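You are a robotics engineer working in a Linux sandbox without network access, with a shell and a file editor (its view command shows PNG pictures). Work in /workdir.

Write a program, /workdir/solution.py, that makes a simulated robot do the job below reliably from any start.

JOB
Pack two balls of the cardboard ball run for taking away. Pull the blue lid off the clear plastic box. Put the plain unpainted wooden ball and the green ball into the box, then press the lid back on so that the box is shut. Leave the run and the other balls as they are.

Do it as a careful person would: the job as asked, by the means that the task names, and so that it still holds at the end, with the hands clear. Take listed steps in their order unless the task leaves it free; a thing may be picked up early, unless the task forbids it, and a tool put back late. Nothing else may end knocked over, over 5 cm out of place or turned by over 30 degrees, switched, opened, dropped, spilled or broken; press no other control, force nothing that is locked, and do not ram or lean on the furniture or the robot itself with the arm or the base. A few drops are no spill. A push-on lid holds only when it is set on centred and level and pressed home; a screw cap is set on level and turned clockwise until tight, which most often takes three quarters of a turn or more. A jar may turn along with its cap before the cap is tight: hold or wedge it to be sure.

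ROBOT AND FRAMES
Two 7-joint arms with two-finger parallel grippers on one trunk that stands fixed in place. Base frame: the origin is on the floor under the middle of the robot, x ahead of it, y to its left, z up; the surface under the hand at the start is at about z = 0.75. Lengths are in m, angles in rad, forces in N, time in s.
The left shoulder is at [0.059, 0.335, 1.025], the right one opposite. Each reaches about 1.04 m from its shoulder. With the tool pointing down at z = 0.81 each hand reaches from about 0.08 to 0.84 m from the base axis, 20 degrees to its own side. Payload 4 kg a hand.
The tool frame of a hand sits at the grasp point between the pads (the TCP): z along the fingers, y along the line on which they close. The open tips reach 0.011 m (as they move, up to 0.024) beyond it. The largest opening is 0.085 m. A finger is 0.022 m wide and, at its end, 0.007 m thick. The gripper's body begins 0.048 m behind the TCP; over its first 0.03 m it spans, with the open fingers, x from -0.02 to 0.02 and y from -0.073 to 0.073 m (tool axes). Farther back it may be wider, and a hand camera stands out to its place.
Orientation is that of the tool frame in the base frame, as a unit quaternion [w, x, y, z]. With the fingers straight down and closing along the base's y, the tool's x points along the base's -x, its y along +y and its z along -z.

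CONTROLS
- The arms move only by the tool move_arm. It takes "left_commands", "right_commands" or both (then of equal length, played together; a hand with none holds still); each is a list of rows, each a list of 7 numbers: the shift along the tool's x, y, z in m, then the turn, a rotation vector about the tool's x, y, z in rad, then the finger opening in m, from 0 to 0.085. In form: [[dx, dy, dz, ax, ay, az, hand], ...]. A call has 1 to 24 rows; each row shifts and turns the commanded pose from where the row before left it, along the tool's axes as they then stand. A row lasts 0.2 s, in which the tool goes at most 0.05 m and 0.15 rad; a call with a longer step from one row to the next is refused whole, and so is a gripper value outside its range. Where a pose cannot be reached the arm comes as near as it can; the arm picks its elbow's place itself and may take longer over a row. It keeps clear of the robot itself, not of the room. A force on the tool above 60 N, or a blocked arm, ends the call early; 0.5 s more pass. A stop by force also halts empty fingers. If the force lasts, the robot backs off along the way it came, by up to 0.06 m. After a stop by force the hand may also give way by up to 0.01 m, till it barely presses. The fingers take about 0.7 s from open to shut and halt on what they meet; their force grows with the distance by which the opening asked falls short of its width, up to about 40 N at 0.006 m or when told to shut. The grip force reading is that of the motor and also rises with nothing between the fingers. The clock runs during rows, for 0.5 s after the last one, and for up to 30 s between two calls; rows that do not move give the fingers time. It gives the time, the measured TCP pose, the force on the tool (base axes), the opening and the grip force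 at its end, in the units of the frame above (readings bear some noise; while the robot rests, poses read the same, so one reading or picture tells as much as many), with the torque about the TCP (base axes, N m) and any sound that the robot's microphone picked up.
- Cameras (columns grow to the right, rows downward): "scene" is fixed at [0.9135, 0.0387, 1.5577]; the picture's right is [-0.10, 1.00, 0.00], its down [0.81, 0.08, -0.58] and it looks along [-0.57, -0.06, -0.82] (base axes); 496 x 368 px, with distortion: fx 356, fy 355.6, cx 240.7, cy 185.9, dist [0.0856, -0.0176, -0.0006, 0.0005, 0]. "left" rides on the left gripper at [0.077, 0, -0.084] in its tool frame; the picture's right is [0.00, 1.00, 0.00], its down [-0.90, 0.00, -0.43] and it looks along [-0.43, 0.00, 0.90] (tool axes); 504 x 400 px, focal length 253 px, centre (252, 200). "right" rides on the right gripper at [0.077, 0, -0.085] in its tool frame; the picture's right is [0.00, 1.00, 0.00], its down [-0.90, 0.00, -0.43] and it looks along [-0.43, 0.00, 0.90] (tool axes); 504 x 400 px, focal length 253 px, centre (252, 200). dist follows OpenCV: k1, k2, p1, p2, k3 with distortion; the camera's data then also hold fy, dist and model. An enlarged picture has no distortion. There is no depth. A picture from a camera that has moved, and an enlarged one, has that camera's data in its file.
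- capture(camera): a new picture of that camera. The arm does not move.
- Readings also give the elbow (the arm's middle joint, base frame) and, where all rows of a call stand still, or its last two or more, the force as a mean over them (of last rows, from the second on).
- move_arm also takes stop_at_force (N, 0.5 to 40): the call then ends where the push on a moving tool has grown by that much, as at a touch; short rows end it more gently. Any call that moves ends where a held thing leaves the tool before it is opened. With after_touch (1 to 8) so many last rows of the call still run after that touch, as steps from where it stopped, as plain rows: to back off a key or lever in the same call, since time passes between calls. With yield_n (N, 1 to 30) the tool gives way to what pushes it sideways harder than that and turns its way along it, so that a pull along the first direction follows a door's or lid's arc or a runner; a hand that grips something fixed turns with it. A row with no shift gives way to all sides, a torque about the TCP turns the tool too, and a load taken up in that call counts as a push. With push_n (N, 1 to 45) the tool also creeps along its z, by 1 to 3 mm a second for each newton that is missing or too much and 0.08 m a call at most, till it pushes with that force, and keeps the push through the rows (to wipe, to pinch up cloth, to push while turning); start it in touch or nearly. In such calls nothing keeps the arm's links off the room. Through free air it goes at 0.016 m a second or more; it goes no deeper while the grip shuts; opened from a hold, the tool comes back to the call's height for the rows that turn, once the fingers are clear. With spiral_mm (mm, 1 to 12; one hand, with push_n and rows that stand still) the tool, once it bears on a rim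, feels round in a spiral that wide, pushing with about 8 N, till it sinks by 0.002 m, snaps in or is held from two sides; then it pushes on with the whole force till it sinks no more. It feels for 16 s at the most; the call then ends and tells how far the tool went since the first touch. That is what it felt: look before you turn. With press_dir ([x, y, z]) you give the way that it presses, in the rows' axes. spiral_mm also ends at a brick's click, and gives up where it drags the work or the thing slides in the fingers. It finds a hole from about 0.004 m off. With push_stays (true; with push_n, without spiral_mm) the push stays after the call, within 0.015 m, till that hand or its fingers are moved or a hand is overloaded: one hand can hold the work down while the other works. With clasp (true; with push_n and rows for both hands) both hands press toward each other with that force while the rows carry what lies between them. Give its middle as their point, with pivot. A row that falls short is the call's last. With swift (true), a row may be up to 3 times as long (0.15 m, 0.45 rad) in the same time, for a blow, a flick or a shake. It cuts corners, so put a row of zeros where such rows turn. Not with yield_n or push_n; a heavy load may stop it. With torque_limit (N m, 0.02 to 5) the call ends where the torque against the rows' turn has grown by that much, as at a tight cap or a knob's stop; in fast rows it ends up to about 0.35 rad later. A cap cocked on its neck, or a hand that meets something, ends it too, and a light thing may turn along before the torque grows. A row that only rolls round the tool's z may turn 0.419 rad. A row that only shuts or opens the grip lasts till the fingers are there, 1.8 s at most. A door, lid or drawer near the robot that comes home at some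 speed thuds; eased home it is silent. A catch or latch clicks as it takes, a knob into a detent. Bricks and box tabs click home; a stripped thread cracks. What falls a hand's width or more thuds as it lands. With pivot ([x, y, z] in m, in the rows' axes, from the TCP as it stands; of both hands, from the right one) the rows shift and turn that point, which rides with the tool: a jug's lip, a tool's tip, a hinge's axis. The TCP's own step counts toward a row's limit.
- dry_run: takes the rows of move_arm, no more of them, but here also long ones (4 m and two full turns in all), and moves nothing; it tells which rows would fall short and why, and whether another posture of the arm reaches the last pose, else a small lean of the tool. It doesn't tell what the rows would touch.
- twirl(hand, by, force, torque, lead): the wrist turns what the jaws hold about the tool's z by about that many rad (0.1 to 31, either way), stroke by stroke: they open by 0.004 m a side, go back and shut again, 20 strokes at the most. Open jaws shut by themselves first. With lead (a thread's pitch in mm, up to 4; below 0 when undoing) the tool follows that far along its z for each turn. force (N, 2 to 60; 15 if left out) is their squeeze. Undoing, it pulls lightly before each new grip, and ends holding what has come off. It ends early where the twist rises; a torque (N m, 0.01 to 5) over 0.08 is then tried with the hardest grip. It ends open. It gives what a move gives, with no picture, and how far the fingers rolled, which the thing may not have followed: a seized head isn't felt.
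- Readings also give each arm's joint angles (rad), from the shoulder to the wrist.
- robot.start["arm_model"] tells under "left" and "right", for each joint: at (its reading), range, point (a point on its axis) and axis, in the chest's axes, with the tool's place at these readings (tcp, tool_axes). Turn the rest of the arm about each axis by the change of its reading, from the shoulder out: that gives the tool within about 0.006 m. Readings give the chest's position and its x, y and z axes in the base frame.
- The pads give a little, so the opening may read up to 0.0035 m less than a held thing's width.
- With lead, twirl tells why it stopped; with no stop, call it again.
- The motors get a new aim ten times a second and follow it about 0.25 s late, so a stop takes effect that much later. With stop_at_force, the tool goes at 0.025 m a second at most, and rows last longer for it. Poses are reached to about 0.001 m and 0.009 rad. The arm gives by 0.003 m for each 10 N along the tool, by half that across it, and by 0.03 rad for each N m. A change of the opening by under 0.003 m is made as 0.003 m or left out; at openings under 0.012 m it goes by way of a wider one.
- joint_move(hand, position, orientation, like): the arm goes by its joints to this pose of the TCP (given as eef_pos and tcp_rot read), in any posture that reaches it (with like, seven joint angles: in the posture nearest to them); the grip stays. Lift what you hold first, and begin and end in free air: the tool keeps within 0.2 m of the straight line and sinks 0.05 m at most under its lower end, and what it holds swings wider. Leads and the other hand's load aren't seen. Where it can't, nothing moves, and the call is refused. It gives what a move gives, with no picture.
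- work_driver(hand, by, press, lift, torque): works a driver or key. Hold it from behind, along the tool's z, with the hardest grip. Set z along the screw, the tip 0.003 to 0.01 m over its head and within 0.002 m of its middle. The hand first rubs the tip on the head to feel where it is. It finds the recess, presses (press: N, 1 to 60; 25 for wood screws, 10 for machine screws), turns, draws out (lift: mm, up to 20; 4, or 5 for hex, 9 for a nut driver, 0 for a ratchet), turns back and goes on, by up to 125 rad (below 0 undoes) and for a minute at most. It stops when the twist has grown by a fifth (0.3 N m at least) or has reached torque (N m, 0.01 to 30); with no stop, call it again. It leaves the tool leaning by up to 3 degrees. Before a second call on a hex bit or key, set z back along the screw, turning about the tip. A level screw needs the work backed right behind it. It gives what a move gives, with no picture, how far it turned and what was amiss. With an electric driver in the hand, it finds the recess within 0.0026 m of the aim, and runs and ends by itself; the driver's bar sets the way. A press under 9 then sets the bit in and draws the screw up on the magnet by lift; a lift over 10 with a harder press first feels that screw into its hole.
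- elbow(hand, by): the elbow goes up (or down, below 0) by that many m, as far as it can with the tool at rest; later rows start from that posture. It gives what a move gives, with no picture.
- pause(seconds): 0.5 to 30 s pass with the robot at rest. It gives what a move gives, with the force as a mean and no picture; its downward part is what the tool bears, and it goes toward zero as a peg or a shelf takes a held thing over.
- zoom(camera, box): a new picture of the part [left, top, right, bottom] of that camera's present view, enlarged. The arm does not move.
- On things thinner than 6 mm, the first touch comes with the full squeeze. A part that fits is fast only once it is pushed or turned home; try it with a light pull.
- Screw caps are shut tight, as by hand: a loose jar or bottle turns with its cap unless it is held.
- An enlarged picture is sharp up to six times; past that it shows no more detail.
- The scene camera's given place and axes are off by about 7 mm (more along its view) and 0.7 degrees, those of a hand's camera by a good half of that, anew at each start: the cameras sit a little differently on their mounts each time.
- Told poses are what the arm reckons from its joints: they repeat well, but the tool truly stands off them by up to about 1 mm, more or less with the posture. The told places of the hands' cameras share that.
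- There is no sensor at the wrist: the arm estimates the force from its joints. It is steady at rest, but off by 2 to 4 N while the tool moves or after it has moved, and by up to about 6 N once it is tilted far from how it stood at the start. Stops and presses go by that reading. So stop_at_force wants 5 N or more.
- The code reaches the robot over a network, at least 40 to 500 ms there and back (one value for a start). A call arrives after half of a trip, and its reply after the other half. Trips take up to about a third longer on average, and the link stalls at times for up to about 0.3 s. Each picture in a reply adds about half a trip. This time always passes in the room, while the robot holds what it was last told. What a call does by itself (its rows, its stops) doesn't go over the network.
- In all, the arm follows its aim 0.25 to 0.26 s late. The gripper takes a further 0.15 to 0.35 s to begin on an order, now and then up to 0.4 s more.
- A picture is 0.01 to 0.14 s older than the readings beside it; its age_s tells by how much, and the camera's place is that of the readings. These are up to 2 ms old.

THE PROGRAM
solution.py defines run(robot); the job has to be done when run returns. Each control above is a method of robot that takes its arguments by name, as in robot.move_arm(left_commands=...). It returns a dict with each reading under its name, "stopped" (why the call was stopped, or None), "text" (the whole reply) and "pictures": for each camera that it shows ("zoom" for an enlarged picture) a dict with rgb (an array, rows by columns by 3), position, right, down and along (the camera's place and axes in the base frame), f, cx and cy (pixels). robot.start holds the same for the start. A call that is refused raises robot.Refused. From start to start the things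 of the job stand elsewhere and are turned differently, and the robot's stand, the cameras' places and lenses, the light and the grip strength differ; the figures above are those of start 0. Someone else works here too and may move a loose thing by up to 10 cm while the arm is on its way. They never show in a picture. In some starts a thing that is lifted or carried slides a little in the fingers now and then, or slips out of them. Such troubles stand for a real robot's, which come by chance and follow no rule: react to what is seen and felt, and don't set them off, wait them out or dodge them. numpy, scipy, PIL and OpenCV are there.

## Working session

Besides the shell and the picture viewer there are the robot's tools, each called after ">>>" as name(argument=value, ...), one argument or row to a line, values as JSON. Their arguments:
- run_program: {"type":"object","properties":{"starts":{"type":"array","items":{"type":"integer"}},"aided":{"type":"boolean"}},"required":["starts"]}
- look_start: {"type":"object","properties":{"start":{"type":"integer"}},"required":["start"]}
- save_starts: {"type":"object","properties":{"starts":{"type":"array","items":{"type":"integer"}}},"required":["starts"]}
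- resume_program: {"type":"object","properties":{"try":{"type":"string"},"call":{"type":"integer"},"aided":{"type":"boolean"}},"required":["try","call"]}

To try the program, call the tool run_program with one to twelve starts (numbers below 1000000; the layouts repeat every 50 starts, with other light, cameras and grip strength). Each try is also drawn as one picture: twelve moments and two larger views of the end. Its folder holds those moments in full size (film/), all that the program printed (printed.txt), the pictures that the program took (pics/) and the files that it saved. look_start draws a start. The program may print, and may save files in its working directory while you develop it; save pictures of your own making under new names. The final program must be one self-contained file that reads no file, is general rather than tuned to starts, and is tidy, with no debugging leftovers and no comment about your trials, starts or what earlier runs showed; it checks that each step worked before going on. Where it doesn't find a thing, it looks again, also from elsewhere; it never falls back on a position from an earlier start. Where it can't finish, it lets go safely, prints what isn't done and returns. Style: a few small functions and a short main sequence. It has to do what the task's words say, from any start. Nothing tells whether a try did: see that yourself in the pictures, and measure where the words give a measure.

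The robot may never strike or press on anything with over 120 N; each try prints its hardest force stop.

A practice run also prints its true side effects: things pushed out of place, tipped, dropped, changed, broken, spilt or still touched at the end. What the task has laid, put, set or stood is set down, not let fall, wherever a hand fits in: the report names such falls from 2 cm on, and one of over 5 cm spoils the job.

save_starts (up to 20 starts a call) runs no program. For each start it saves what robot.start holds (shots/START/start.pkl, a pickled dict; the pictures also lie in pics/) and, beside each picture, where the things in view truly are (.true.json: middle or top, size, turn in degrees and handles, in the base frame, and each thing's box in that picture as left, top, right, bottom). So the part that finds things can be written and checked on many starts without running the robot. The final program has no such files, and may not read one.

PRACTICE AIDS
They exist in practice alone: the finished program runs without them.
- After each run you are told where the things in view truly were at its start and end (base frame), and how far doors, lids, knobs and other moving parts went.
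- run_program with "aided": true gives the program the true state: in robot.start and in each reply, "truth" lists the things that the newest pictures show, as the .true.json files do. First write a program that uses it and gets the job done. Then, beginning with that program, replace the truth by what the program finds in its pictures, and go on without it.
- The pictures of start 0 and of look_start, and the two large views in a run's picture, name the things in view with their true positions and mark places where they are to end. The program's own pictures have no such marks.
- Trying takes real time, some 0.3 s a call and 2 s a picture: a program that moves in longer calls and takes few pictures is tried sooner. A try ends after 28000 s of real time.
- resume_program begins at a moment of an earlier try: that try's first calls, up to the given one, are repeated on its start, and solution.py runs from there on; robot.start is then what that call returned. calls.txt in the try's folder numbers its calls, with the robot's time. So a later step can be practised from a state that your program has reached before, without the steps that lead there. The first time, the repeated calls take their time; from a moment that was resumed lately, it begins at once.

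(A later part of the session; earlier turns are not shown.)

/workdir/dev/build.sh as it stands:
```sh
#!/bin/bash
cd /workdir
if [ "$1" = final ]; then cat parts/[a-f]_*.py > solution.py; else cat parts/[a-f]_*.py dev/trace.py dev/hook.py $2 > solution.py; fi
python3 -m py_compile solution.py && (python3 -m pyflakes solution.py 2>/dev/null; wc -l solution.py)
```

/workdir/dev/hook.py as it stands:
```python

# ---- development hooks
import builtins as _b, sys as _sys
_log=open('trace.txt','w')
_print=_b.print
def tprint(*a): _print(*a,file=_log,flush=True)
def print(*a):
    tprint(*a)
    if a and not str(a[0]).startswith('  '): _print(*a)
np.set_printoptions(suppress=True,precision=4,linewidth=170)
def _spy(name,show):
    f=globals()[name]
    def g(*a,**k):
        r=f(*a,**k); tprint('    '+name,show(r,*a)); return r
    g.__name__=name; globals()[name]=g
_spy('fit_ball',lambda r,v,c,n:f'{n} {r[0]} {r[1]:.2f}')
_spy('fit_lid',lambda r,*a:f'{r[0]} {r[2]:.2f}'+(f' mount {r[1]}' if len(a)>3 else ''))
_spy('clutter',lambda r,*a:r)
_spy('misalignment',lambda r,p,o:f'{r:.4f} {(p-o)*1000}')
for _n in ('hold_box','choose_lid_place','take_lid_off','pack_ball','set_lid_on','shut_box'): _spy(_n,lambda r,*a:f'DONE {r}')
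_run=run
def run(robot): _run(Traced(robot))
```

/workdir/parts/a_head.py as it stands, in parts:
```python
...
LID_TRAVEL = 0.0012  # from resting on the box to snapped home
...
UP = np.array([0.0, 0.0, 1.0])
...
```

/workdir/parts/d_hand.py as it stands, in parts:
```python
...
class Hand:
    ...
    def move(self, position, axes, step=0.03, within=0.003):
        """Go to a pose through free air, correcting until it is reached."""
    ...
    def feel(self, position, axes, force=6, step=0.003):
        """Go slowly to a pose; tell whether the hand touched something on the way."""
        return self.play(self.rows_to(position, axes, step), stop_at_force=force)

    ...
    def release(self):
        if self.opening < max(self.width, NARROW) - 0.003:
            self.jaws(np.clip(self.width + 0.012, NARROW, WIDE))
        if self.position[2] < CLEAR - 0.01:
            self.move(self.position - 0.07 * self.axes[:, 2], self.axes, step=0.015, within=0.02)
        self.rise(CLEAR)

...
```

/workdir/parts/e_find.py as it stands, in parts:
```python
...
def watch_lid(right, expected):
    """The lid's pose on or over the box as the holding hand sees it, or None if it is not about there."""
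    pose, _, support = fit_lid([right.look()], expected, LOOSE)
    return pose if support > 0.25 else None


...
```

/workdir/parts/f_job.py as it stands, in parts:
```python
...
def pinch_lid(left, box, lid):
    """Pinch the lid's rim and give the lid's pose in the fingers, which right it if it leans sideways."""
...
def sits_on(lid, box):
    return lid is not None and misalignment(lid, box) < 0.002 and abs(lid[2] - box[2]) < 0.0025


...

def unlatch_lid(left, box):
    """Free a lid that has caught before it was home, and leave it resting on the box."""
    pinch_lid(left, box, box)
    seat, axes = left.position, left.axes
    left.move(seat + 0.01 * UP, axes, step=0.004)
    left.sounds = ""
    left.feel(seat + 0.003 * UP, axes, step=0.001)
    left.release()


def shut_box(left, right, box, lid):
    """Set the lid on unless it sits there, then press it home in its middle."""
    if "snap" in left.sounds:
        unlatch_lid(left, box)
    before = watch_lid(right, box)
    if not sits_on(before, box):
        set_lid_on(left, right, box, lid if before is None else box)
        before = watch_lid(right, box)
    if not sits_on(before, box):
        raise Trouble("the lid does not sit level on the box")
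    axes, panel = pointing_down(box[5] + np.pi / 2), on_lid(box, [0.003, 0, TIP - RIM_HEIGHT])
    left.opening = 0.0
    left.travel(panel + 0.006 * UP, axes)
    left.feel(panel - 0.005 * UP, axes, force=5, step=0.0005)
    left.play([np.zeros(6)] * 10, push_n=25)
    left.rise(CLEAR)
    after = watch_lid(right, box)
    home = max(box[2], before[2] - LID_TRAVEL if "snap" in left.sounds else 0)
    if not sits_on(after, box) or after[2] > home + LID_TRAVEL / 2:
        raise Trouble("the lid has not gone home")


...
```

```bash
cd /workdir; grep -h -o "heard: [a-z ,]*" runs/0[2-4]*/trace.txt | sort | uniq -c; python3 - <<'EOF'
p='parts/f_job.py'
s=open(p).read()
old=s[s.index("def unlatch_lid"):s.index("    if not sits_on(before, box):\n        set_lid_on")]
new='''def latched(left):
    """The lid snaps as it catches and pops as it comes free."""
    return left.sounds.rfind("snap") > left.sounds.rfind("pop")


def unlatch_lid(left, box):
    """Free a lid that has caught before it was home, and leave it resting on the box."""
    pinch_lid(left, box, box)
    seat, axes = left.position, left.axes
    left.move(seat + 0.01 * UP, axes, step=0.004)
    left.feel(seat + 0.003 * UP, axes, step=0.001)
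    left.release()


def shut_box(left, right, box, lid):
    """Set the lid on unless it sits there, then press it home in its middle."""
    if latched(left) and watch_lid(right, box) is not None:
        unlatch_lid(left, box)
    before = watch_lid(right, box)
'''
s=s.replace(old,new)
old='''    home = max(box[2], before[2] - LID_TRAVEL if "snap" in left.sounds else 0)
    if not sits_on(after, box) or after[2] > home + LID_TRAVEL / 2:
'''
new='''    home = max(box[2], before[2] - LID_TRAVEL)
    if not latched(left) or not sits_on(after, box) or after[2] > home + LID_TRAVEL / 2:
'''
assert old in s
s=s.replace(old,new)
open(p,'w').write(s)
EOF
sed -n '/^def latched/,/^# ---.*the job/p' parts/f_job.py; grep -h -B1 -A1 "heard" runs/0[2-4]*/trace.txt | grep -E "^  #.* r \[.*heard" | head
```

```text
    118 heard: pop
    112 heard: snap
      5 heard: thud
def latched(left):
    """The lid snaps as it catches and pops as it comes free."""
    return left.sounds.rfind("snap") > left.sounds.rfind("pop")


def unlatch_lid(left, box):
    """Free a lid that has caught before it was home, and leave it resting on the box."""
    pinch_lid(left, box, box)
    seat, axes = left.position, left.axes
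    left.move(seat + 0.01 * UP, axes, step=0.004)
    left.feel(seat + 0.003 * UP, axes, step=0.001)
    left.release()


def shut_box(left, right, box, lid):
    """Set the lid on unless it sits there, then press it home in its middle."""
    if latched(left) and watch_lid(right, box) is not None:
        unlatch_lid(left, box)
    before = watch_lid(right, box)
    if not sits_on(before, box):
        set_lid_on(left, right, box, lid if before is None else box)
        before = watch_lid(right, box)
    if not sits_on(before, box):
        raise Trouble("the lid does not sit level on the box")
    axes, panel = pointing_down(box[5] + np.pi / 2), on_lid(box, [0.003, 0, TIP - RIM_HEIGHT])
    left.opening = 0.0
    left.travel(panel + 0.006 * UP, axes)
    left.feel(panel - 0.005 * UP, axes, force=5, step=0.0005)
    left.play([np.zeros(6)] * 10, push_n=25)
    left.rise(CLEAR)
    after = watch_lid(right, box)
    home = max(box[2], before[2] - LID_TRAVEL)
    if not latched(left) or not sits_on(after, box) or after[2] > home + LID_TRAVEL / 2:
        raise Trouble("the lid has not gone home")


# ---------------------------------------------------------------- the job
```

```bash
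cd /workdir; dev/build.sh dev
```

```text
839 solution.py
```

>>> run_program(
  starts=[65,66,67,68,69,70,71,72,73,74],
)

```text
start 65: the program ran to its end; ended at 224 s after 145 calls; force stops 0; side effects: none; picture: runs/042_start65/film.png
truly, at the start (base frame, m): stock box middle [0.5, -0.1, 0.78], turned -90.0 degrees; wooden ball middle [0.774, 0.007, 0.778], turned -90.0 degrees; green ball middle [0.582, -0.061, 0.759], turned 86.0 degrees; lid middle [0.5, -0.1, 0.809], turned -90.0 degrees; space key middle [0.675, 0.304, 0.854], slid to -0.0 (shut 0.0, open 0.002); alt key middle [0.639, 0.356, 0.854], slid to -0.0 (shut 0.0, open 0.002); fn key middle [0.627, 0.373, 0.854], slid to -0.0 (shut 0.0, open 0.002); ctrl key middle [0.615, 0.39, 0.854], slid to -0.0 (shut 0.0, open 0.002); left arrow key middle [0.711, 0.253, 0.854], slid to -0.0 (shut 0.0, open 0.002); up arrow key middle [0.723, 0.236, 0.854], slid to -0.0 (shut 0.0, open 0.002); C key middle [0.673, 0.346, 0.854], slid to -0.0 (shut 0.0, open 0.002); V key middle [0.683, 0.333, 0.854], slid to -0.0 (shut 0.0, open 0.002); X key middle [0.663, 0.36, 0.854], slid to -0.0 (shut 0.0, open 0.002); B key middle [0.692, 0.319, 0.854], slid to -0.0 (shut 0.0, open 0.002); Z key middle [0.654, 0.374, 0.854], slid to -0.0 (shut 0.0, open 0.002); N key middle [0.702, 0.306, 0.854], slid to -0.0 (shut 0.0, open 0.002)
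truly, at the end (base frame, m): stock box middle [0.501, -0.099, 0.78], turned -90.0 degrees; wooden ball middle [0.503, -0.073, 0.763], turned -97.0 degrees; green ball middle [0.501, -0.112, 0.763], turned 98.0 degrees; lid middle [0.501, -0.099, 0.809], turned -90.0 degrees; craft stick middle [0.545, -0.5, 0.751], turned -78.0 degrees; cardboard ball run middle [0.858, -0.22, 0.855], turned -90.0 degrees; ball dish middle [0.595, -0.6, 0.768], turned -90.0 degrees; right arrow key middle [0.746, 0.202, 0.854], slid to -0.0 (shut 0.0, open 0.002); down arrow key middle [0.735, 0.219, 0.854], slid to -0.0 (shut 0.0, open 0.002); up arrow key middle [0.723, 0.236, 0.854], slid to -0.0 (shut 0.0, open 0.002); left arrow key middle [0.711, 0.253, 0.854], slid to -0.0 (shut 0.0, open 0.002); carrying handle middle [0.677, 0.242, 0.793], turned to 0.0 degrees (shut 0.0, open 90.0); right shift key middle [0.758, 0.225, 0.854], slid to -0.0 (shut 0.0, open 0.002)
truly, parts that move: space key slides from 0 (shut) to 2 (open) mm: -0 at the start, -0 to -0 on the way, -0 at the end; alt key slides from 0 (shut) to 2 (open) mm: -0 at the start, -0 to -0 on the way, -0 at the end; fn key slides from 0 (shut) to 2 (open) mm: -0 at the start, -0 to -0 on the way, -0 at the end; ctrl key slides from 0 (shut) to 2 (open) mm: -0 at the start, -0 to -0 on the way, -0 at the end; left arrow key slides from 0 (shut) to 2 (open) mm: -0 at the start, -0 to -0 on the way, -0 at the end; up arrow key slides from 0 (shut) to 2 (open) mm: -0 at the start, -0 to -0 on the way, -0 at the end; C key slides from 0 (shut) to 2 (open) mm: -0 at the start, -0 to -0 on the way, -0 at the end; V key slides from 0 (shut) to 2 (open) mm: -0 at the start, -0 to -0 on the way, -0 at the end
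Both balls are in the box and it is shut.

start 66: the program ran to its end; ended at 249 s after 136 calls; force stops 0; side effects: none; picture: runs/042_start66/film.png
truly, at the start (base frame, m): stock box middle [0.45, -0.1, 0.78], turned -90.0 degrees; wooden ball middle [0.724, 0.007, 0.778], turned -90.0 degrees; green ball middle [0.576, -0.085, 0.759], turned 130.0 degrees; lid middle [0.45, -0.1, 0.809], turned -90.0 degrees; space key middle [0.625, 0.304, 0.854], slid to -0.0 (shut 0.0, open 0.002); left arrow key middle [0.661, 0.253, 0.854], slid to -0.0 (shut 0.0, open 0.002); up arrow key middle [0.673, 0.236, 0.854], slid to -0.0 (shut 0.0, open 0.002); down arrow key middle [0.685, 0.219, 0.854], slid to -0.0 (shut 0.0, open 0.002); alt key middle [0.589, 0.356, 0.854], slid to -0.0 (shut 0.0, open 0.002); right arrow key middle [0.696, 0.202, 0.854], slid to -0.0 (shut 0.0, open 0.002); fn key middle [0.577, 0.373, 0.854], slid to -0.0 (shut 0.0, open 0.002); N key middle [0.652, 0.306, 0.854], slid to -0.0 (shut 0.0, open 0.002); M key middle [0.661, 0.292, 0.854], slid to -0.0 (shut 0.0, open 0.002); B key middle [0.642, 0.319, 0.854], slid to -0.0 (shut 0.0, open 0.002); comma key middle [0.671, 0.278, 0.854], slid to -0.0 (shut 0.0, open 0.002); V key middle [0.633, 0.333, 0.854], slid to -0.0 (shut 0.0, open 0.002)
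truly, at the end (base frame, m): stock box middle [0.449, -0.099, 0.78], turned -90.0 degrees; wooden ball middle [0.451, -0.071, 0.763], turned -88.0 degrees; green ball middle [0.448, -0.111, 0.763], turned 159.0 degrees; lid middle [0.449, -0.099, 0.809], turned -90.0 degrees; craft stick middle [0.495, -0.5, 0.751], turned -78.0 degrees; cardboard ball run middle [0.808, -0.22, 0.855], turned -90.0 degrees; blue ball middle [0.558, -0.595, 0.769], turned 90.0 degrees; ball dish middle [0.545, -0.6, 0.768], turned -90.0 degrees; yellow ball middle [0.532, -0.606, 0.769], turned -90.0 degrees; right arrow key middle [0.696, 0.202, 0.854], slid to -0.0 (shut 0.0, open 0.002); down arrow key middle [0.685, 0.219, 0.854], slid to -0.0 (shut 0.0, open 0.002); red ball middle [0.55, -0.613, 0.769], turned 90.0 degrees; up arrow key middle [0.673, 0.236, 0.854], slid to -0.0 (shut 0.0, open 0.002); left arrow key middle [0.661, 0.253, 0.854], slid to -0.0 (shut 0.0, open 0.002); carrying handle middle [0.627, 0.242, 0.793], turned to 0.0 degrees (shut 0.0, open 90.0); right shift key middle [0.708, 0.225, 0.854], slid to -0.0 (shut 0.0, open 0.002)
truly, parts that move: space key slides from 0 (shut) to 2 (open) mm: -0 at the start, -0 to -0 on the way, -0 at the end; left arrow key slides from 0 (shut) to 2 (open) mm: -0 at the start, -0 to -0 on the way, -0 at the end; up arrow key slides from 0 (shut) to 2 (open) mm: -0 at the start, -0 to -0 on the way, -0 at the end; down arrow key slides from 0 (shut) to 2 (open) mm: -0 at the start, -0 to -0 on the way, -0 at the end; alt key slides from 0 (shut) to 2 (open) mm: -0 at the start, -0 to -0 on the way, -0 at the end; right arrow key slides from 0 (shut) to 2 (open) mm: -0 at the start, -0 to -0 on the way, -0 at the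 end; fn key slides from 0 (shut) to 2 (open) mm: -0 at the start, -0 to -0 on the way, -0 at the end; N key slides from 0 (shut) to 2 (open) mm: -0 at the start, -0 to -0 on the way, -0 at the end
Both balls are in the box and it is shut.

start 67: the program ran to its end; ended at 216 s after 142 calls; force stops 0; side effects: none; picture: runs/042_start67/film.png
truly, at the start (base frame, m): stock box middle [0.45, -0.1, 0.78], turned -90.0 degrees; wooden ball middle [0.724, 0.007, 0.778], turned -90.0 degrees; green ball middle [0.586, -0.046, 0.759], turned -123.0 degrees; left arrow key middle [0.661, 0.253, 0.854], slid to -0.0 (shut 0.0, open 0.002); space key middle [0.625, 0.304, 0.854], slid to -0.0 (shut 0.0, open 0.002); up arrow key middle [0.673, 0.236, 0.854], slid to -0.0 (shut 0.0, open 0.002); down arrow key middle [0.685, 0.219, 0.854], slid to -0.0 (shut 0.0, open 0.002); M key middle [0.661, 0.292, 0.854], slid to -0.0 (shut 0.0, open 0.002); comma key middle [0.671, 0.278, 0.854], slid to -0.0 (shut 0.0, open 0.002); N key middle [0.652, 0.306, 0.854], slid to -0.0 (shut 0.0, open 0.002); right arrow key middle [0.696, 0.202, 0.854], slid to -0.0 (shut 0.0, open 0.002); alt key middle [0.589, 0.356, 0.854], slid to -0.0 (shut 0.0, open 0.002); full stop key middle [0.68, 0.265, 0.854], slid to -0.0 (shut 0.0, open 0.002); B key middle [0.642, 0.319, 0.854], slid to -0.0 (shut 0.0, open 0.002); slash key middle [0.69, 0.251, 0.854], slid to -0.0 (shut 0.0, open 0.002); V key middle [0.633, 0.333, 0.854], slid to -0.0 (shut 0.0, open 0.002)
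truly, at the end (base frame, m): stock box middle [0.449, -0.099, 0.78], turned -90.0 degrees; wooden ball middle [0.45, -0.072, 0.763], turned -87.0 degrees; green ball middle [0.449, -0.111, 0.763], turned -97.0 degrees; lid middle [0.449, -0.099, 0.809], turned -90.0 degrees; craft stick middle [0.495, -0.5, 0.751], turned -78.0 degrees; cardboard ball run middle [0.808, -0.22, 0.855], turned -90.0 degrees; blue ball middle [0.558, -0.595, 0.769], turned 90.0 degrees; ball dish middle [0.545, -0.6, 0.768], turned -90.0 degrees; yellow ball middle [0.532, -0.606, 0.769], turned -90.0 degrees; right arrow key middle [0.696, 0.202, 0.854], slid to -0.0 (shut 0.0, open 0.002); down arrow key middle [0.685, 0.219, 0.854], slid to -0.0 (shut 0.0, open 0.002); red ball middle [0.55, -0.613, 0.769], turned 90.0 degrees; up arrow key middle [0.673, 0.236, 0.854], slid to -0.0 (shut 0.0, open 0.002); left arrow key middle [0.661, 0.253, 0.854], slid to -0.0 (shut 0.0, open 0.002); carrying handle middle [0.627, 0.242, 0.793], turned to 0.0 degrees (shut 0.0, open 90.0); right shift key middle [0.708, 0.225, 0.854], slid to -0.0 (shut 0.0, open 0.002)
truly, parts that move: left arrow key slides from 0 (shut) to 2 (open) mm: -0 at the start, -0 to -0 on the way, -0 at the end; space key slides from 0 (shut) to 2 (open) mm: -0 at the start, -0 to -0 on the way, -0 at the end; up arrow key slides from 0 (shut) to 2 (open) mm: -0 at the start, -0 to -0 on the way, -0 at the end; down arrow key slides from 0 (shut) to 2 (open) mm: -0 at the start, -0 to -0 on the way, -0 at the end; M key slides from 0 (shut) to 2 (open) mm: -0 at the start, -0 to -0 on the way, -0 at the end; comma key slides from 0 (shut) to 2 (open) mm: -0 at the start, -0 to -0 on the way, -0 at the end; N key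 slides from 0 (shut) to 2 (open) mm: -0 at the start, -0 to -0 on the way, -0 at the end; right arrow key slides from 0 (shut) to 2 (open) mm: -0 at the start, -0 to -0 on the way, -0 at the end
Both balls are in the box and it is shut.

start 68: the program ran to its end; ended at 245 s after 138 calls; force stops 0; side effects: none; picture: runs/042_start68/film.png
truly, at the start (base frame, m): stock box middle [0.45, -0.1, 0.78], turned -90.0 degrees; wooden ball middle [0.724, 0.008, 0.778], turned -90.0 degrees; green ball middle [0.618, -0.079, 0.759], turned -115.0 degrees; lid middle [0.45, -0.1, 0.809], turned -90.0 degrees; left arrow key middle [0.661, 0.253, 0.854], slid to -0.0 (shut 0.0, open 0.002); up arrow key middle [0.673, 0.236, 0.854], slid to -0.0 (shut 0.0, open 0.002); down arrow key middle [0.684, 0.219, 0.854], slid to -0.0 (shut 0.0, open 0.002); space key middle [0.625, 0.305, 0.854], slid to -0.0 (shut 0.0, open 0.002); right arrow key middle [0.696, 0.202, 0.854], slid to -0.0 (shut 0.0, open 0.002); full stop key middle [0.68, 0.265, 0.854], slid to -0.0 (shut 0.0, open 0.002); comma key middle [0.671, 0.278, 0.854], slid to -0.0 (shut 0.0, open 0.002); slash key middle [0.69, 0.251, 0.854], slid to -0.0 (shut 0.0, open 0.002); M key middle [0.661, 0.292, 0.854], slid to -0.0 (shut 0.0, open 0.002); N key middle [0.652, 0.306, 0.854], slid to -0.0 (shut 0.0, open 0.002); right shift key middle [0.708, 0.225, 0.854], slid to -0.0 (shut 0.0, open 0.002); alt key middle [0.589, 0.356, 0.854], slid to -0.0 (shut 0.0, open 0.002)
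truly, at the end (base frame, m): stock box middle [0.451, -0.1, 0.78], turned -90.0 degrees; wooden ball middle [0.45, -0.072, 0.763], turned -84.0 degrees; green ball middle [0.45, -0.113, 0.763], turned -88.0 degrees; lid middle [0.451, -0.1, 0.809], turned -90.0 degrees; craft stick middle [0.495, -0.5, 0.751], turned -78.0 degrees; cardboard ball run middle [0.808, -0.219, 0.855], turned -90.0 degrees; blue ball middle [0.558, -0.595, 0.769], turned 90.0 degrees; ball dish middle [0.545, -0.6, 0.768], turned -90.0 degrees; yellow ball middle [0.532, -0.605, 0.769], turned -90.0 degrees; right arrow key middle [0.696, 0.202, 0.854], slid to -0.0 (shut 0.0, open 0.002); down arrow key middle [0.684, 0.219, 0.854], slid to -0.0 (shut 0.0, open 0.002); up arrow key middle [0.673, 0.236, 0.854], slid to -0.0 (shut 0.0, open 0.002); left arrow key middle [0.661, 0.253, 0.854], slid to -0.0 (shut 0.0, open 0.002); carrying handle middle [0.627, 0.242, 0.793], turned to 0.0 degrees (shut 0.0, open 90.0); right shift key middle [0.708, 0.225, 0.854], slid to -0.0 (shut 0.0, open 0.002)
truly, parts that move: left arrow key slides from 0 (shut) to 2 (open) mm: -0 at the start, -0 to -0 on the way, -0 at the end; up arrow key slides from 0 (shut) to 2 (open) mm: -0 at the start, -0 to -0 on the way, -0 at the end; down arrow key slides from 0 (shut) to 2 (open) mm: -0 at the start, -0 to -0 on the way, -0 at the end; space key slides from 0 (shut) to 2 (open) mm: -0 at the start, -0 to -0 on the way, -0 at the end; right arrow key slides from 0 (shut) to 2 (open) mm: -0 at the start, -0 to -0 on the way, -0 at the end; full stop key slides from 0 (shut) to 2 (open) mm: -0 at the start, -0 to -0 on the way, -0 at the end; comma key slides from 0 (shut) to 2 (open) mm: -0 at the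 start, -0 to -0 on the way, -0 at the end; slash key slides from 0 (shut) to 2 (open) mm: -0 at the start, -0 to -0 on the way, -0 at the end
Both balls are in the box and it is shut.

start 69: the program ran to its end; ended at 272 s after 173 calls; force stops 0; side effects: none; picture: runs/042_start69/film.png
truly, at the start (base frame, m): stock box middle [0.5, -0.05, 0.78], turned -90.0 degrees; wooden ball middle [0.774, 0.057, 0.778], turned -90.0 degrees; green ball middle [0.625, -0.001, 0.759], turned -110.0 degrees; lid middle [0.5, -0.05, 0.809], turned -90.0 degrees; craft stick middle [0.545, -0.45, 0.751], turned -78.0 degrees; left arrow key middle [0.711, 0.303, 0.854], slid to -0.0 (shut 0.0, open 0.002); up arrow key middle [0.723, 0.286, 0.854], slid to -0.0 (shut 0.0, open 0.002); space key middle [0.675, 0.354, 0.854], slid to -0.0 (shut 0.0, open 0.002); down arrow key middle [0.735, 0.269, 0.854], slid to -0.0 (shut 0.0, open 0.002); right arrow key middle [0.746, 0.252, 0.854], slid to -0.0 (shut 0.0, open 0.002); alt key middle [0.639, 0.406, 0.854], slid to -0.0 (shut 0.0, open 0.002); carrying handle middle [0.677, 0.292, 0.793], turned to 0.0 degrees (shut 0.0, open 90.0); comma key middle [0.721, 0.328, 0.854], slid to -0.0 (shut 0.0, open 0.002); M key middle [0.711, 0.342, 0.854], slid to -0.0 (shut 0.0, open 0.002); full stop key middle [0.73, 0.315, 0.854], slid to -0.0 (shut 0.0, open 0.002); N key middle [0.702, 0.356, 0.854], slid to -0.0 (shut 0.0, open 0.002)
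truly, at the end (base frame, m): stock box middle [0.499, -0.049, 0.78], turned -90.0 degrees; wooden ball middle [0.774, 0.057, 0.778], turned -90.0 degrees; green ball middle [0.625, -0.001, 0.759], turned -110.0 degrees; lid middle [0.406, -0.006, 0.758], turned -90.0 degrees; craft stick middle [0.545, -0.45, 0.751], turned -78.0 degrees; cardboard ball run middle [0.857, -0.169, 0.855], turned -90.0 degrees; blue ball middle [0.608, -0.545, 0.769], turned 90.0 degrees; ball dish middle [0.595, -0.55, 0.768], turned -90.0 degrees; yellow ball middle [0.582, -0.556, 0.769], turned -90.0 degrees; red ball middle [0.6, -0.563, 0.769], turned 90.0 degrees
truly, parts that move: left arrow key slides from 0 (shut) to 2 (open) mm: -0 at the start, -0 to -0 on the way, -0 at the end; up arrow key slides from 0 (shut) to 2 (open) mm: -0 at the start, -0 to -0 on the way, -0 at the end; space key slides from 0 (shut) to 2 (open) mm: -0 at the start, -0 to -0 on the way, -0 at the end; down arrow key slides from 0 (shut) to 2 (open) mm: -0 at the start, -0 to -0 on the way, -0 at the end; right arrow key slides from 0 (shut) to 2 (open) mm: -0 at the start, -0 to -0 on the way, -0 at the end; alt key slides from 0 (shut) to 2 (open) mm: -0 at the start, -0 to -0 on the way, -0 at the end; carrying handle turns from 0 (shut) to 90 (open) degrees: 0 at the start, 0 to 0 on the way, 0 at the end; comma key slides from 0 (shut) to 2 (open) mm: -0 at the start, -0 to -0 on the way, -0 at the end
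Try 1: the left hand lost what it held.
Try 2: the left hand did not get hold of the lid's rim.
Try 3: the left hand did not get hold of the lid's rim.
Try 4: the left hand did not get hold of the lid's rim.
Try 5: the left hand did not get hold of the lid's rim.
Try 6: the left hand did not get hold of the lid's rim.
Try 7: the left hand did not get hold of the lid's rim.
Try 8: the left hand did not get hold of the lid's rim.
Stopped: a step failed 8 times. Not done: pull the lid off, put the wooden ball in, put the green ball in, press the lid on.

start 70: the program ran to its end; ended at 230 s after 150 calls; force stops 0; side effects: none; picture: runs/042_start70/film.png
truly, at the start (base frame, m): stock box middle [0.45, -0.05, 0.78], turned -90.0 degrees; wooden ball middle [0.724, 0.058, 0.778], turned -90.0 degrees; green ball middle [0.568, 0.048, 0.759], turned 89.0 degrees; lid middle [0.45, -0.05, 0.809], turned -90.0 degrees; space key middle [0.625, 0.355, 0.854], slid to -0.0 (shut 0.0, open 0.002); left arrow key middle [0.661, 0.303, 0.854], slid to -0.0 (shut 0.0, open 0.002); up arrow key middle [0.673, 0.286, 0.854], slid to -0.0 (shut 0.0, open 0.002); down arrow key middle [0.684, 0.269, 0.854], slid to -0.0 (shut 0.0, open 0.002); alt key middle [0.589, 0.406, 0.854], slid to -0.0 (shut 0.0, open 0.002); right arrow key middle [0.696, 0.252, 0.854], slid to -0.0 (shut 0.0, open 0.002); fn key middle [0.577, 0.423, 0.854], slid to -0.0 (shut 0.0, open 0.002); M key middle [0.661, 0.342, 0.854], slid to -0.0 (shut 0.0, open 0.002); comma key middle [0.671, 0.328, 0.854], slid to -0.0 (shut 0.0, open 0.002); full stop key middle [0.68, 0.315, 0.854], slid to -0.0 (shut 0.0, open 0.002); ctrl key middle [0.565, 0.44, 0.854], slid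 to -0.0 (shut 0.0, open 0.002); slash key middle [0.69, 0.301, 0.854], slid to -0.0 (shut 0.0, open 0.002)
truly, at the end (base frame, m): stock box middle [0.451, -0.049, 0.78], turned -90.0 degrees; wooden ball middle [0.452, -0.021, 0.763], turned -86.0 degrees; green ball middle [0.452, -0.061, 0.763], turned 109.0 degrees; lid middle [0.451, -0.049, 0.809], turned -89.0 degrees; craft stick middle [0.495, -0.45, 0.751], turned -78.0 degrees; cardboard ball run middle [0.807, -0.17, 0.855], turned -90.0 degrees; blue ball middle [0.558, -0.545, 0.769], turned 90.0 degrees; ball dish middle [0.545, -0.55, 0.768], turned -90.0 degrees; right arrow key middle [0.696, 0.252, 0.854], slid to -0.0 (shut 0.0, open 0.002); yellow ball middle [0.532, -0.555, 0.769], turned -90.0 degrees; down arrow key middle [0.684, 0.269, 0.854], slid to -0.0 (shut 0.0, open 0.002); red ball middle [0.55, -0.563, 0.769], turned 90.0 degrees; up arrow key middle [0.673, 0.286, 0.854], slid to -0.0 (shut 0.0, open 0.002); left arrow key middle [0.661, 0.303, 0.854], slid to -0.0 (shut 0.0, open 0.002); carrying handle middle [0.627, 0.292, 0.793], turned to 0.0 degrees (shut 0.0, open 90.0); right shift key middle [0.708, 0.275, 0.854], slid to -0.0 (shut 0.0, open 0.002)
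truly, parts that move: space key slides from 0 (shut) to 2 (open) mm: -0 at the start, -0 to -0 on the way, -0 at the end; left arrow key slides from 0 (shut) to 2 (open) mm: -0 at the start, -0 to -0 on the way, -0 at the end; up arrow key slides from 0 (shut) to 2 (open) mm: -0 at the start, -0 to -0 on the way, -0 at the end; down arrow key slides from 0 (shut) to 2 (open) mm: -0 at the start, -0 to -0 on the way, -0 at the end; alt key slides from 0 (shut) to 2 (open) mm: -0 at the start, -0 to -0 on the way, -0 at the end; right arrow key slides from 0 (shut) to 2 (open) mm: -0 at the start, -0 to -0 on the way, -0 at the end; fn key slides from 0 (shut) to 2 (open) mm: -0 at the start, -0 to -0 on the way, -0 at the end; M key slides from 0 (shut) to 2 (open) mm: -0 at the start, -0 to -0 on the way, -0 at the end
Both balls are in the box and it is shut.

start 71: the program ran to its end; ended at 363 s after 236 calls; force stops 0; side effects: none; picture: runs/042_start71/film.png
truly, at the start (base frame, m): stock box middle [0.5, -0.1, 0.78], turned -90.0 degrees; wooden ball middle [0.774, 0.007, 0.778], turned -90.0 degrees; green ball middle [0.691, -0.043, 0.759], turned 29.0 degrees; lid middle [0.5, -0.1, 0.809], turned -90.0 degrees; space key middle [0.675, 0.304, 0.854], slid to -0.0 (shut 0.0, open 0.002); left arrow key middle [0.711, 0.253, 0.854], slid to -0.0 (shut 0.0, open 0.002); alt key middle [0.639, 0.356, 0.854], slid to -0.0 (shut 0.0, open 0.002); up arrow key middle [0.723, 0.236, 0.854], slid to -0.0 (shut 0.0, open 0.002); fn key middle [0.627, 0.373, 0.854], slid to -0.0 (shut 0.0, open 0.002); down arrow key middle [0.735, 0.219, 0.854], slid to -0.0 (shut 0.0, open 0.002); ctrl key middle [0.615, 0.39, 0.854], slid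 to -0.0 (shut 0.0, open 0.002); B key middle [0.692, 0.319, 0.854], slid to -0.0 (shut 0.0, open 0.002); N key middle [0.702, 0.306, 0.854], slid to -0.0 (shut 0.0, open 0.002); V key middle [0.683, 0.333, 0.854], slid to -0.0 (shut 0.0, open 0.002); M key middle [0.711, 0.292, 0.854], slid to -0.0 (shut 0.0, open 0.002); C key middle [0.673, 0.346, 0.854], slid to -0.0 (shut 0.0, open 0.002)
truly, at the end (base frame, m): stock box middle [0.499, -0.099, 0.78], turned -90.0 degrees; wooden ball middle [0.498, -0.071, 0.763], turned -104.0 degrees; green ball middle [0.495, -0.111, 0.763], turned 52.0 degrees; lid middle [0.499, -0.099, 0.809], turned -90.0 degrees; cardboard ball run middle [0.857, -0.22, 0.855], turned -90.0 degrees; right arrow key middle [0.746, 0.202, 0.854], slid to -0.0 (shut 0.0, open 0.002); down arrow key middle [0.735, 0.219, 0.854], slid to -0.0 (shut 0.0, open 0.002); up arrow key middle [0.723, 0.236, 0.854], slid to -0.0 (shut 0.0, open 0.002); left arrow key middle [0.711, 0.253, 0.854], slid to -0.0 (shut 0.0, open 0.002); carrying handle middle [0.677, 0.242, 0.793], turned to 0.0 degrees (shut 0.0, open 90.0); right shift key middle [0.758, 0.225, 0.854], slid to -0.0 (shut 0.0, open 0.002)
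truly, parts that move: space key slides from 0 (shut) to 2 (open) mm: -0 at the start, -0 to -0 on the way, -0 at the end; left arrow key slides from 0 (shut) to 2 (open) mm: -0 at the start, -0 to -0 on the way, -0 at the end; alt key slides from 0 (shut) to 2 (open) mm: -0 at the start, -0 to -0 on the way, -0 at the end; up arrow key slides from 0 (shut) to 2 (open) mm: -0 at the start, -0 to -0 on the way, -0 at the end; fn key slides from 0 (shut) to 2 (open) mm: -0 at the start, -0 to -0 on the way, -0 at the end; down arrow key slides from 0 (shut) to 2 (open) mm: -0 at the start, -0 to -0 on the way, -0 at the end; ctrl key slides from 0 (shut) to 2 (open) mm: -0 at the start, -0 to -0 on the way, -0 at the end; B key slides from 0 (shut) to 2 (open) mm: -0 at the start, -0 to -0 on the way, -0 at the end
Try 1: the left hand lost what it held.
Try 2: the left hand lost what it held.
Try 3: the left hand lost what it held.
Try 4: the left hand lost what it held.
Try 1: the left hand lost what it held.
Both balls are in the box and it is shut.

start 72: the program ran to its end; ended at 263 s after 137 calls; force stops 0; side effects: none; picture: runs/042_start72/film.png
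truly, at the start (base frame, m): stock box middle [0.5, -0.05, 0.78], turned -90.0 degrees; wooden ball middle [0.774, 0.057, 0.778], turned -90.0 degrees; green ball middle [0.512, 0.105, 0.759], turned 155.0 degrees; lid middle [0.5, -0.05, 0.809], turned -90.0 degrees; space key middle [0.675, 0.354, 0.854], slid to -0.0 (shut 0.0, open 0.002); fn key middle [0.627, 0.423, 0.854], slid to -0.0 (shut 0.0, open 0.002); ctrl key middle [0.615, 0.44, 0.854], slid to -0.0 (shut 0.0, open 0.002); left arrow key middle [0.711, 0.303, 0.854], slid to -0.0 (shut 0.0, open 0.002); up arrow key middle [0.723, 0.286, 0.854], slid to -0.0 (shut 0.0, open 0.002); N key middle [0.702, 0.356, 0.854], slid to -0.0 (shut 0.0, open 0.002); down arrow key middle [0.735, 0.269, 0.854], slid to -0.0 (shut 0.0, open 0.002); M key middle [0.711, 0.342, 0.854], slid to -0.0 (shut 0.0, open 0.002); left shift key middle [0.638, 0.446, 0.854], slid to -0.0 (shut 0.0, open 0.002); comma key middle [0.721, 0.328, 0.854], slid to -0.0 (shut 0.0, open 0.002); carrying handle middle [0.677, 0.292, 0.793], turned to 0.0 degrees (shut 0.0, open 90.0); full stop key middle [0.73, 0.315, 0.854], slid to -0.0 (shut 0.0, open 0.002)
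truly, at the end (base frame, m): stock box middle [0.5, -0.05, 0.78], turned -90.0 degrees; wooden ball middle [0.501, -0.022, 0.763], turned -98.0 degrees; green ball middle [0.502, -0.062, 0.763], turned 172.0 degrees; lid middle [0.5, -0.05, 0.809], turned -90.0 degrees; craft stick middle [0.545, -0.45, 0.751], turned -78.0 degrees; cardboard ball run middle [0.857, -0.17, 0.855], turned -90.0 degrees; blue ball middle [0.608, -0.545, 0.769], turned 90.0 degrees; ball dish middle [0.595, -0.55, 0.768], turned -90.0 degrees; yellow ball middle [0.582, -0.556, 0.769], turned -90.0 degrees; red ball middle [0.6, -0.563, 0.769], turned 90.0 degrees; carrying handle middle [0.677, 0.292, 0.793], turned to 0.0 degrees (shut 0.0, open 90.0); right shift key middle [0.758, 0.275, 0.854], slid to -0.0 (shut 0.0, open 0.002)
truly, parts that move: space key slides from 0 (shut) to 2 (open) mm: -0 at the start, -0 to -0 on the way, -0 at the end; fn key slides from 0 (shut) to 2 (open) mm: -0 at the start, -0 to -0 on the way, -0 at the end; ctrl key slides from 0 (shut) to 2 (open) mm: -0 at the start, -0 to -0 on the way, -0 at the end; left arrow key slides from 0 (shut) to 2 (open) mm: -0 at the start, -0 to -0 on the way, -0 at the end; up arrow key slides from 0 (shut) to 2 (open) mm: -0 at the start, -0 to -0 on the way, -0 at the end; N key slides from 0 (shut) to 2 (open) mm: -0 at the start, -0 to -0 on the way, -0 at the end; down arrow key slides from 0 (shut) to 2 (open) mm: -0 at the start, -0 to -0 on the way, -0 at the end; M key slides from 0 (shut) to 2 (open) mm: -0 at the start, -0 to -0 on the way, -0 at the end
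Both balls are in the box and it is shut.

start 73: the program ran to its end; ended at 399 s after 212 calls; force stops 0; side effects: none; picture: runs/042_start73/film.png
truly, at the start (base frame, m): stock box middle [0.45, -0.05, 0.78], turned -90.0 degrees; wooden ball middle [0.724, 0.057, 0.778], turned -90.0 degrees; green ball middle [0.468, 0.327, 0.759], turned 119.0 degrees; lid middle [0.45, -0.05, 0.809], turned -90.0 degrees; alt key middle [0.589, 0.406, 0.854], slid to -0.0 (shut 0.0, open 0.002); space key middle [0.625, 0.354, 0.854], slid to -0.0 (shut 0.0, open 0.002); fn key middle [0.577, 0.423, 0.854], slid to -0.0 (shut 0.0, open 0.002); ctrl key middle [0.565, 0.44, 0.854], slid to -0.0 (shut 0.0, open 0.002); left arrow key middle [0.661, 0.303, 0.854], slid to -0.0 (shut 0.0, open 0.002); C key middle [0.623, 0.396, 0.854], slid to -0.0 (shut 0.0, open 0.002); V key middle [0.633, 0.383, 0.854], slid to -0.0 (shut 0.0, open 0.002); X key middle [0.613, 0.41, 0.854], slid to -0.0 (shut 0.0, open 0.002); B key middle [0.642, 0.369, 0.854], slid to -0.0 (shut 0.0, open 0.002); Z key middle [0.604, 0.424, 0.854], slid to -0.0 (shut 0.0, open 0.002); up arrow key middle [0.673, 0.286, 0.854], slid to -0.0 (shut 0.0, open 0.002); N key middle [0.652, 0.356, 0.854], slid to -0.0 (shut 0.0, open 0.002)
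truly, at the end (base frame, m): stock box middle [0.45, -0.049, 0.78], turned -90.0 degrees; wooden ball middle [0.452, -0.022, 0.763], turned -84.0 degrees; green ball middle [0.452, -0.062, 0.763], turned 111.0 degrees; lid middle [0.45, -0.058, 0.818], turned -90.0 degrees; craft stick middle [0.495, -0.45, 0.751], turned -78.0 degrees; cardboard ball run middle [0.807, -0.17, 0.855], turned -90.0 degrees; blue ball middle [0.558, -0.545, 0.769], turned 90.0 degrees; ball dish middle [0.545, -0.55, 0.768], turned -90.0 degrees; yellow ball middle [0.532, -0.556, 0.769], turned -90.0 degrees; red ball middle [0.55, -0.563, 0.769], turned 90.0 degrees
truly, parts that move: alt key slides from 0 (shut) to 2 (open) mm: -0 at the start, -0 to -0 on the way, -0 at the end; space key slides from 0 (shut) to 2 (open) mm: -0 at the start, -0 to -0 on the way, -0 at the end; fn key slides from 0 (shut) to 2 (open) mm: -0 at the start, -0 to -0 on the way, -0 at the end; ctrl key slides from 0 (shut) to 2 (open) mm: -0 at the start, -0 to -0 on the way, -0 at the end; left arrow key slides from 0 (shut) to 2 (open) mm: -0 at the start, -0 to -0 on the way, -0 at the end; C key slides from 0 (shut) to 2 (open) mm: -0 at the start, -0 to -0 on the way, -0 at the end; V key slides from 0 (shut) to 2 (open) mm: -0 at the start, -0 to -0 on the way, -0 at the end; X key slides from 0 (shut) to 2 (open) mm: -0 at the start, -0 to -0 on the way, -0 at the end
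Try 1: the left hand lost what it held.
Try 2: the left hand did not get hold of the lid's rim.
Try 3: the left hand did not get hold of the lid's rim.
Try 4: the left hand did not get hold of the lid's rim.
Try 5: the left hand did not get hold of the lid's rim.
Try 6: the left hand did not get hold of the lid's rim.
Try 7: the left hand did not get hold of the lid's rim.
Try 8: the left hand did not get hold of the lid's rim.
Stopped: a step failed 8 times. Not done: press the lid on.

start 74: the program ran to its end; ended at 234 s after 136 calls; force stops 0; side effects: none; picture: runs/042_start74/film.png
truly, at the start (base frame, m): stock box middle [0.45, -0.05, 0.78], turned -90.0 degrees; wooden ball middle [0.724, 0.057, 0.778], turned -90.0 degrees; green ball middle [0.606, -0.008, 0.759], turned 83.0 degrees; lid middle [0.45, -0.05, 0.809], turned -90.0 degrees; up arrow key middle [0.673, 0.286, 0.854], slid to -0.0 (shut 0.0, open 0.002); left arrow key middle [0.661, 0.303, 0.854], slid to -0.0 (shut 0.0, open 0.002); down arrow key middle [0.685, 0.269, 0.854], slid to -0.0 (shut 0.0, open 0.002); right arrow key middle [0.696, 0.252, 0.854], slid to -0.0 (shut 0.0, open 0.002); space key middle [0.625, 0.354, 0.854], slid to -0.0 (shut 0.0, open 0.002); carrying handle middle [0.627, 0.292, 0.793], turned to 0.0 degrees (shut 0.0, open 90.0); craft stick middle [0.495, -0.45, 0.751], turned -78.0 degrees; slash key middle [0.69, 0.301, 0.854], slid to -0.0 (shut 0.0, open 0.002); full stop key middle [0.68, 0.315, 0.854], slid to -0.0 (shut 0.0, open 0.002); right shift key middle [0.708, 0.275, 0.854], slid to -0.0 (shut 0.0, open 0.002); comma key middle [0.671, 0.328, 0.854], slid to -0.0 (shut 0.0, open 0.002); M key middle [0.661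, 0.342, 0.854], slid to -0.0 (shut 0.0, open 0.002)
truly, at the end (base frame, m): stock box middle [0.451, -0.049, 0.78], turned -90.0 degrees; wooden ball middle [0.452, -0.021, 0.763], turned -84.0 degrees; green ball middle [0.451, -0.06, 0.763], turned 105.0 degrees; lid middle [0.451, -0.049, 0.809], turned -90.0 degrees; craft stick middle [0.495, -0.45, 0.751], turned -78.0 degrees; cardboard ball run middle [0.808, -0.17, 0.855], turned -90.0 degrees; blue ball middle [0.558, -0.545, 0.769], turned 90.0 degrees; right arrow key middle [0.696, 0.252, 0.854], slid to -0.0 (shut 0.0, open 0.002); ball dish middle [0.545, -0.55, 0.768], turned -90.0 degrees; yellow ball middle [0.532, -0.556, 0.769], turned -90.0 degrees; down arrow key middle [0.685, 0.269, 0.854], slid to -0.0 (shut 0.0, open 0.002); up arrow key middle [0.673, 0.286, 0.854], slid to -0.0 (shut 0.0, open 0.002); red ball middle [0.55, -0.563, 0.769], turned 90.0 degrees; left arrow key middle [0.661, 0.303, 0.854], slid to -0.0 (shut 0.0, open 0.002); carrying handle middle [0.627, 0.292, 0.793], turned to 0.0 degrees (shut 0.0, open 90.0); right shift key middle [0.708, 0.275, 0.854], slid to -0.0 (shut 0.0, open 0.002)
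truly, parts that move: up arrow key slides from 0 (shut) to 2 (open) mm: -0 at the start, -0 to -0 on the way, -0 at the end; left arrow key slides from 0 (shut) to 2 (open) mm: -0 at the start, -0 to -0 on the way, -0 at the end; down arrow key slides from 0 (shut) to 2 (open) mm: -0 at the start, -0 to -0 on the way, -0 at the end; right arrow key slides from 0 (shut) to 2 (open) mm: -0 at the start, -0 to -0 on the way, -0 at the end; space key slides from 0 (shut) to 2 (open) mm: -0 at the start, -0 to -0 on the way, -0 at the end; carrying handle turns from 0 (shut) to 90 (open) degrees: 0 at the start, 0 to 0 on the way, 0 at the end; slash key slides from 0 (shut) to 2 (open) mm: -0 at the start, -0 to -0 on the way, -0 at the end; full stop key slides from 0 (shut) to 2 (open) mm: -0 at the start, -0 to -0 on the way, -0 at the end
Both balls are in the box and it is shut.
```

```bash
cd /workdir; grep -B12 -A22 'Try 1' runs/042_start69/trace.txt | cut -c1-170; echo ======; grep -B10 -A42 'Try 1' runs/042_start73/trace.txt | cut -c1-170
```

```text
    fit_lid [ 0.4997 -0.0486  0.8171 -0.0222  0.026   1.5567] 0.89
    fit_lid [ 0.5001 -0.0495  0.8176 -0.      0.      1.5635] 0.89
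  #31 t=48.6 l [0.4575, -0.0451, 0.9] F=[0, 2, 1] w=0.0285   
  #32 t=51.4 l [0.4575, -0.0462, 0.8485] F=[0, 0, 1] w=0.0285 {'stop_at_force': 10}  
  #33 t=52.2 l [0.4574, -0.0462, 0.8501] F=[-1, 0, 1] w=0.0285   
  #34 t=54.0 l [0.4573, -0.0459, 0.8373] F=[-2, 0, 5] w=0.0288 {'stop_at_force': 6}  
  #35 t=55.4 l [0.4574, -0.0459, 0.8382] F=[-2, 1, 7] w=0.0120   
  #36 t=57.5 l [0.4574, -0.0453, 0.8733] F=[-1, 0, -2] w=0.0120   ['heard: pop']
  #37 t=62.9 l [0.4559, 0.0719, 0.8755] F=[-1, 1, -1] w=0.0120 {'stop_at_force': 10}  
  #38 t=66.5 l [0.4555, 0.1455, 0.877] F=[-3, -1, 1] w=0.0120 {'stop_at_force': 10}  
  #39 t=68.7 l [0.3313, -0.0042, 0.8762] F=[-1, 1, 0] w=0.0120   
  #40 t=69.6 l [0.3313, -0.0047, 0.8658] F=[-1, 0, 0] w=0.0000 {'stop_at_force': 10} row 3 (left hand): the held thing left the tool; the commanded pose is now the  
Try 1: the left hand lost what it held.
  #41 t=70.8 l [0.3312, -0.0047, 0.8657] F=[-1, 0, 0] w=0.0280   
  #42 t=72.4 l [0.3318, -0.0048, 0.9355] F=[0, 1, 1] w=0.0280   
  #44 t=76.9 l [0.5233, -0.0282, 0.9472] F=[0, 0, 0] w=0.0280   
  #46 PIC left left
    fit_lid [ 0.4253 -0.0031  0.8334 -0.0113  0.1171  1.5196] 0.15
    fit_lid [ 0.4342 -0.049   0.8819 -1.4848 -0.1576  1.522 ] 0.49
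  #47 t=80.4 l [0.6786, 0.0511, 1.0105] F=[-1, 0, 0] w=0.0853   
  #49 PIC left left
  #50 t=83.4 l [0.5286, 0.1017, 1.0098] F=[-1, 0, 1] w=0.0853   
  #52 PIC left left
  #53 t=86.2 l [0.3979, 0.0508, 1.0099] F=[-2, -1, 0] w=0.0853   
  #55 PIC left left
    fit_lid [ 0.4551 -0.0065  0.8178  0.5624  0.0649  1.51  ] 0.75
    fit_lid [ 0.4552 -0.0066  0.8175  0.5612  0.0617  1.5102] 0.78
    fit_lid [ 0.4551 -0.0066  0.8177  0.5624  0.0635  1.5113] 0.74
    fit_lid [ 0.4352 -0.0062  0.8051 -1.3677 -0.0105  1.5258] 0.88
  #56 t=89.0 l [0.4771, 0.0103, 0.9472] F=[-1, -1, -1] w=0.0853   
  #58 PIC left left
    fit_lid [ 0.4617 -0.0084  0.811   0.9391 -0.0715  1.5426] 0.71
    fit_lid [ 0.4369 -0.0064  0.8028 -1.3555 -0.0227  1.5274] 0.82
  #59 t=93.7 l [0.4484, -0.0287, 0.9002] F=[-1, -1, 0] w=0.0280   
  #60 t=95.5 l [0.4481, -0.0285, 0.8747] F=[-1, 0, 4] w=0.0288 {'stop_at_force': 10}  
======
  #112 t=210.3 l [0.3402, 0.2104, 0.8761] F=[-1, 1, -1] w=0.0120 {'stop_at_force': 10}  
  #113 t=212.2 l [0.4498, 0.2193, 0.8764] F=[-2, 0, 0] w=0.0120   
  #114 t=217.8 l [0.4489, 0.1012, 0.8776] F=[0, 1, -1] w=0.0120 {'stop_at_force': 10}  
  #115 t=221.3 l [0.4494, 0.0379, 0.8783] F=[0, 2, -1] w=0.0120 {'stop_at_force': 10}  
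  #116 t=223.8 l [0.4505, 0.0381, 0.8641] F=[0, 0, 2] w=0.0120 {'stop_at_force': 6}  
  #118 PIC right right
    fit_lid [ 0.4523 -0.0409  0.8431  0.0098 -0.0051  1.5703] 0.49
    misalignment 0.0016 [ 1.6083 -1.6001 -0.31    6.3482 -5.8072 -4.4028]
  #119 t=227.0 l [0.4494, 0.0301, 0.8652] F=[0, 1, 1] w=0.0112 {'stop_at_force': 10}  
  #120 t=227.8 l [0.4493, 0.0304, 0.8651] F=[0, 0, 1] w=0.0000  row 1 (left hand): the held thing left the tool; the commanded pose is now the  
Try 1: the left hand lost what it held.
  #121 t=229.4 l [0.4493, 0.0304, 0.8651] F=[0, 0, 1] w=0.0280   
  #122 t=232.0 l [0.4494, 0.0314, 0.9343] F=[-1, 0, 0] w=0.0280   
  #125 PIC right right
    fit_lid [ 0.4513 -0.0578  0.8263  0.0042 -0.1282  1.568 ] 0.72
    misalignment 0.0109 [   0.5797   -8.4939    8.8757    0.7482 -128.8546   -6.6466]
  #126 t=237.5 l [0.4754, -0.029, 0.9478] F=[-1, -1, 1] w=0.0280   
  #128 PIC left left
    fit_lid [ 0.4497 -0.0577  0.8264 -0.0014 -0.1157  1.5584] 0.91
    fit_lid [ 0.4497 -0.0577  0.8264 -0.0013 -0.1158  1.5585] 0.91
    fit_lid [ 0.4497 -0.0577  0.8264 -0.0005 -0.1158  1.5584] 0.91
    fit_lid [ 0.4496 -0.0577  0.8264 -0.0022 -0.1158  1.5584] 0.92
  #129 t=243.2 l [0.407, -0.0546, 0.9005] F=[1, 1, 2] w=0.0280   
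  #130 t=245.9 l [0.407, -0.0536, 0.859] F=[0, 0, 2] w=0.0280 {'stop_at_force': 10}  
  #131 t=248.0 l [0.4075, -0.0529, 0.8467] F=[-1, 0, 6] w=0.0280 {'stop_at_force': 6}  
  #132 t=249.7 l [0.4067, -0.0542, 0.8479] F=[-2, 1, 8] w=0.0000   
Try 2: the left hand did not get hold of the lid's rim.
  #133 t=251.7 l [0.4067, -0.054, 0.8474] F=[0, 0, 1] w=0.0280   
  #134 t=253.7 l [0.4063, -0.061, 0.9134] F=[0, 0, -1] w=0.0280   
  #137 PIC right right
    fit_lid [ 0.4503 -0.0588  0.8262  0.0038 -0.1292  1.5715] 0.72
    misalignment 0.0110 [   0.1407   -9.6082    8.7989    0.3286 -129.9111   -4.4   ]
  #138 t=260.5 l [0.4756, -0.0294, 0.9475] F=[-1, 0, 0] w=0.0280   
  #140 PIC left left
    fit_lid [ 0.449  -0.0587  0.8262  0.0004 -0.1152  1.564 ] 0.97
    fit_lid [ 0.449  -0.0587  0.8262  0.0005 -0.1152  1.564 ] 0.97
    fit_lid [ 0.449  -0.0587  0.8262  0.0017 -0.1154  1.5641] 0.97
    fit_lid [ 0.449  -0.0587  0.8262 -0.0012 -0.1151  1.5639] 0.97
  #141 t=266.2 l [0.4062, -0.0547, 0.9002] F=[1, 0, 2] w=0.0280   
  #142 t=268.8 l [0.4064, -0.0549, 0.8583] F=[0, 0, 2] w=0.0280 {'stop_at_force': 10}  
  #143 t=270.8 l [0.4062, -0.0539, 0.8463] F=[-1, 1, 7] w=0.0280 {'stop_at_force': 6}  
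  #144 t=272.5 l [0.4053, -0.0546, 0.8471] F=[-4, 1, 7] w=0.0000   
Try 3: the left hand did not get hold of the lid's rim.
  #145 t=274.7 l [0.4051, -0.0544, 0.8479] F=[-2, 1, 1] w=0.0276   
  #146 t=276.8 l [0.4056, -0.0616, 0.9138] F=[1, 0, -1] w=0.0280   
  #149 PIC right right
    fit_lid [ 0.4453 -0.0598  0.8312 -0.2258 -0.1368  1.562 ] 0.34
    misalignment 0.0194 [  -5.0751  -10.5373   13.7817 -229.2832 -137.4599  -13.8373]
  #150 t=284.5 l [0.4758, -0.0286, 0.9465] F=[0, -2, 0] w=0.0280   
  #152 PIC left left
    fit_lid [ 0.4442 -0.0597  0.8336 -0.2436 -0.1078  1.5822] 0.90
    fit_lid [ 0.4443 -0.0597  0.8337 -0.2387 -0.1071  1.5821] 0.91
    fit_lid [ 0.4442 -0.0597  0.8336 -0.2469 -0.1082  1.5822] 0.89
```

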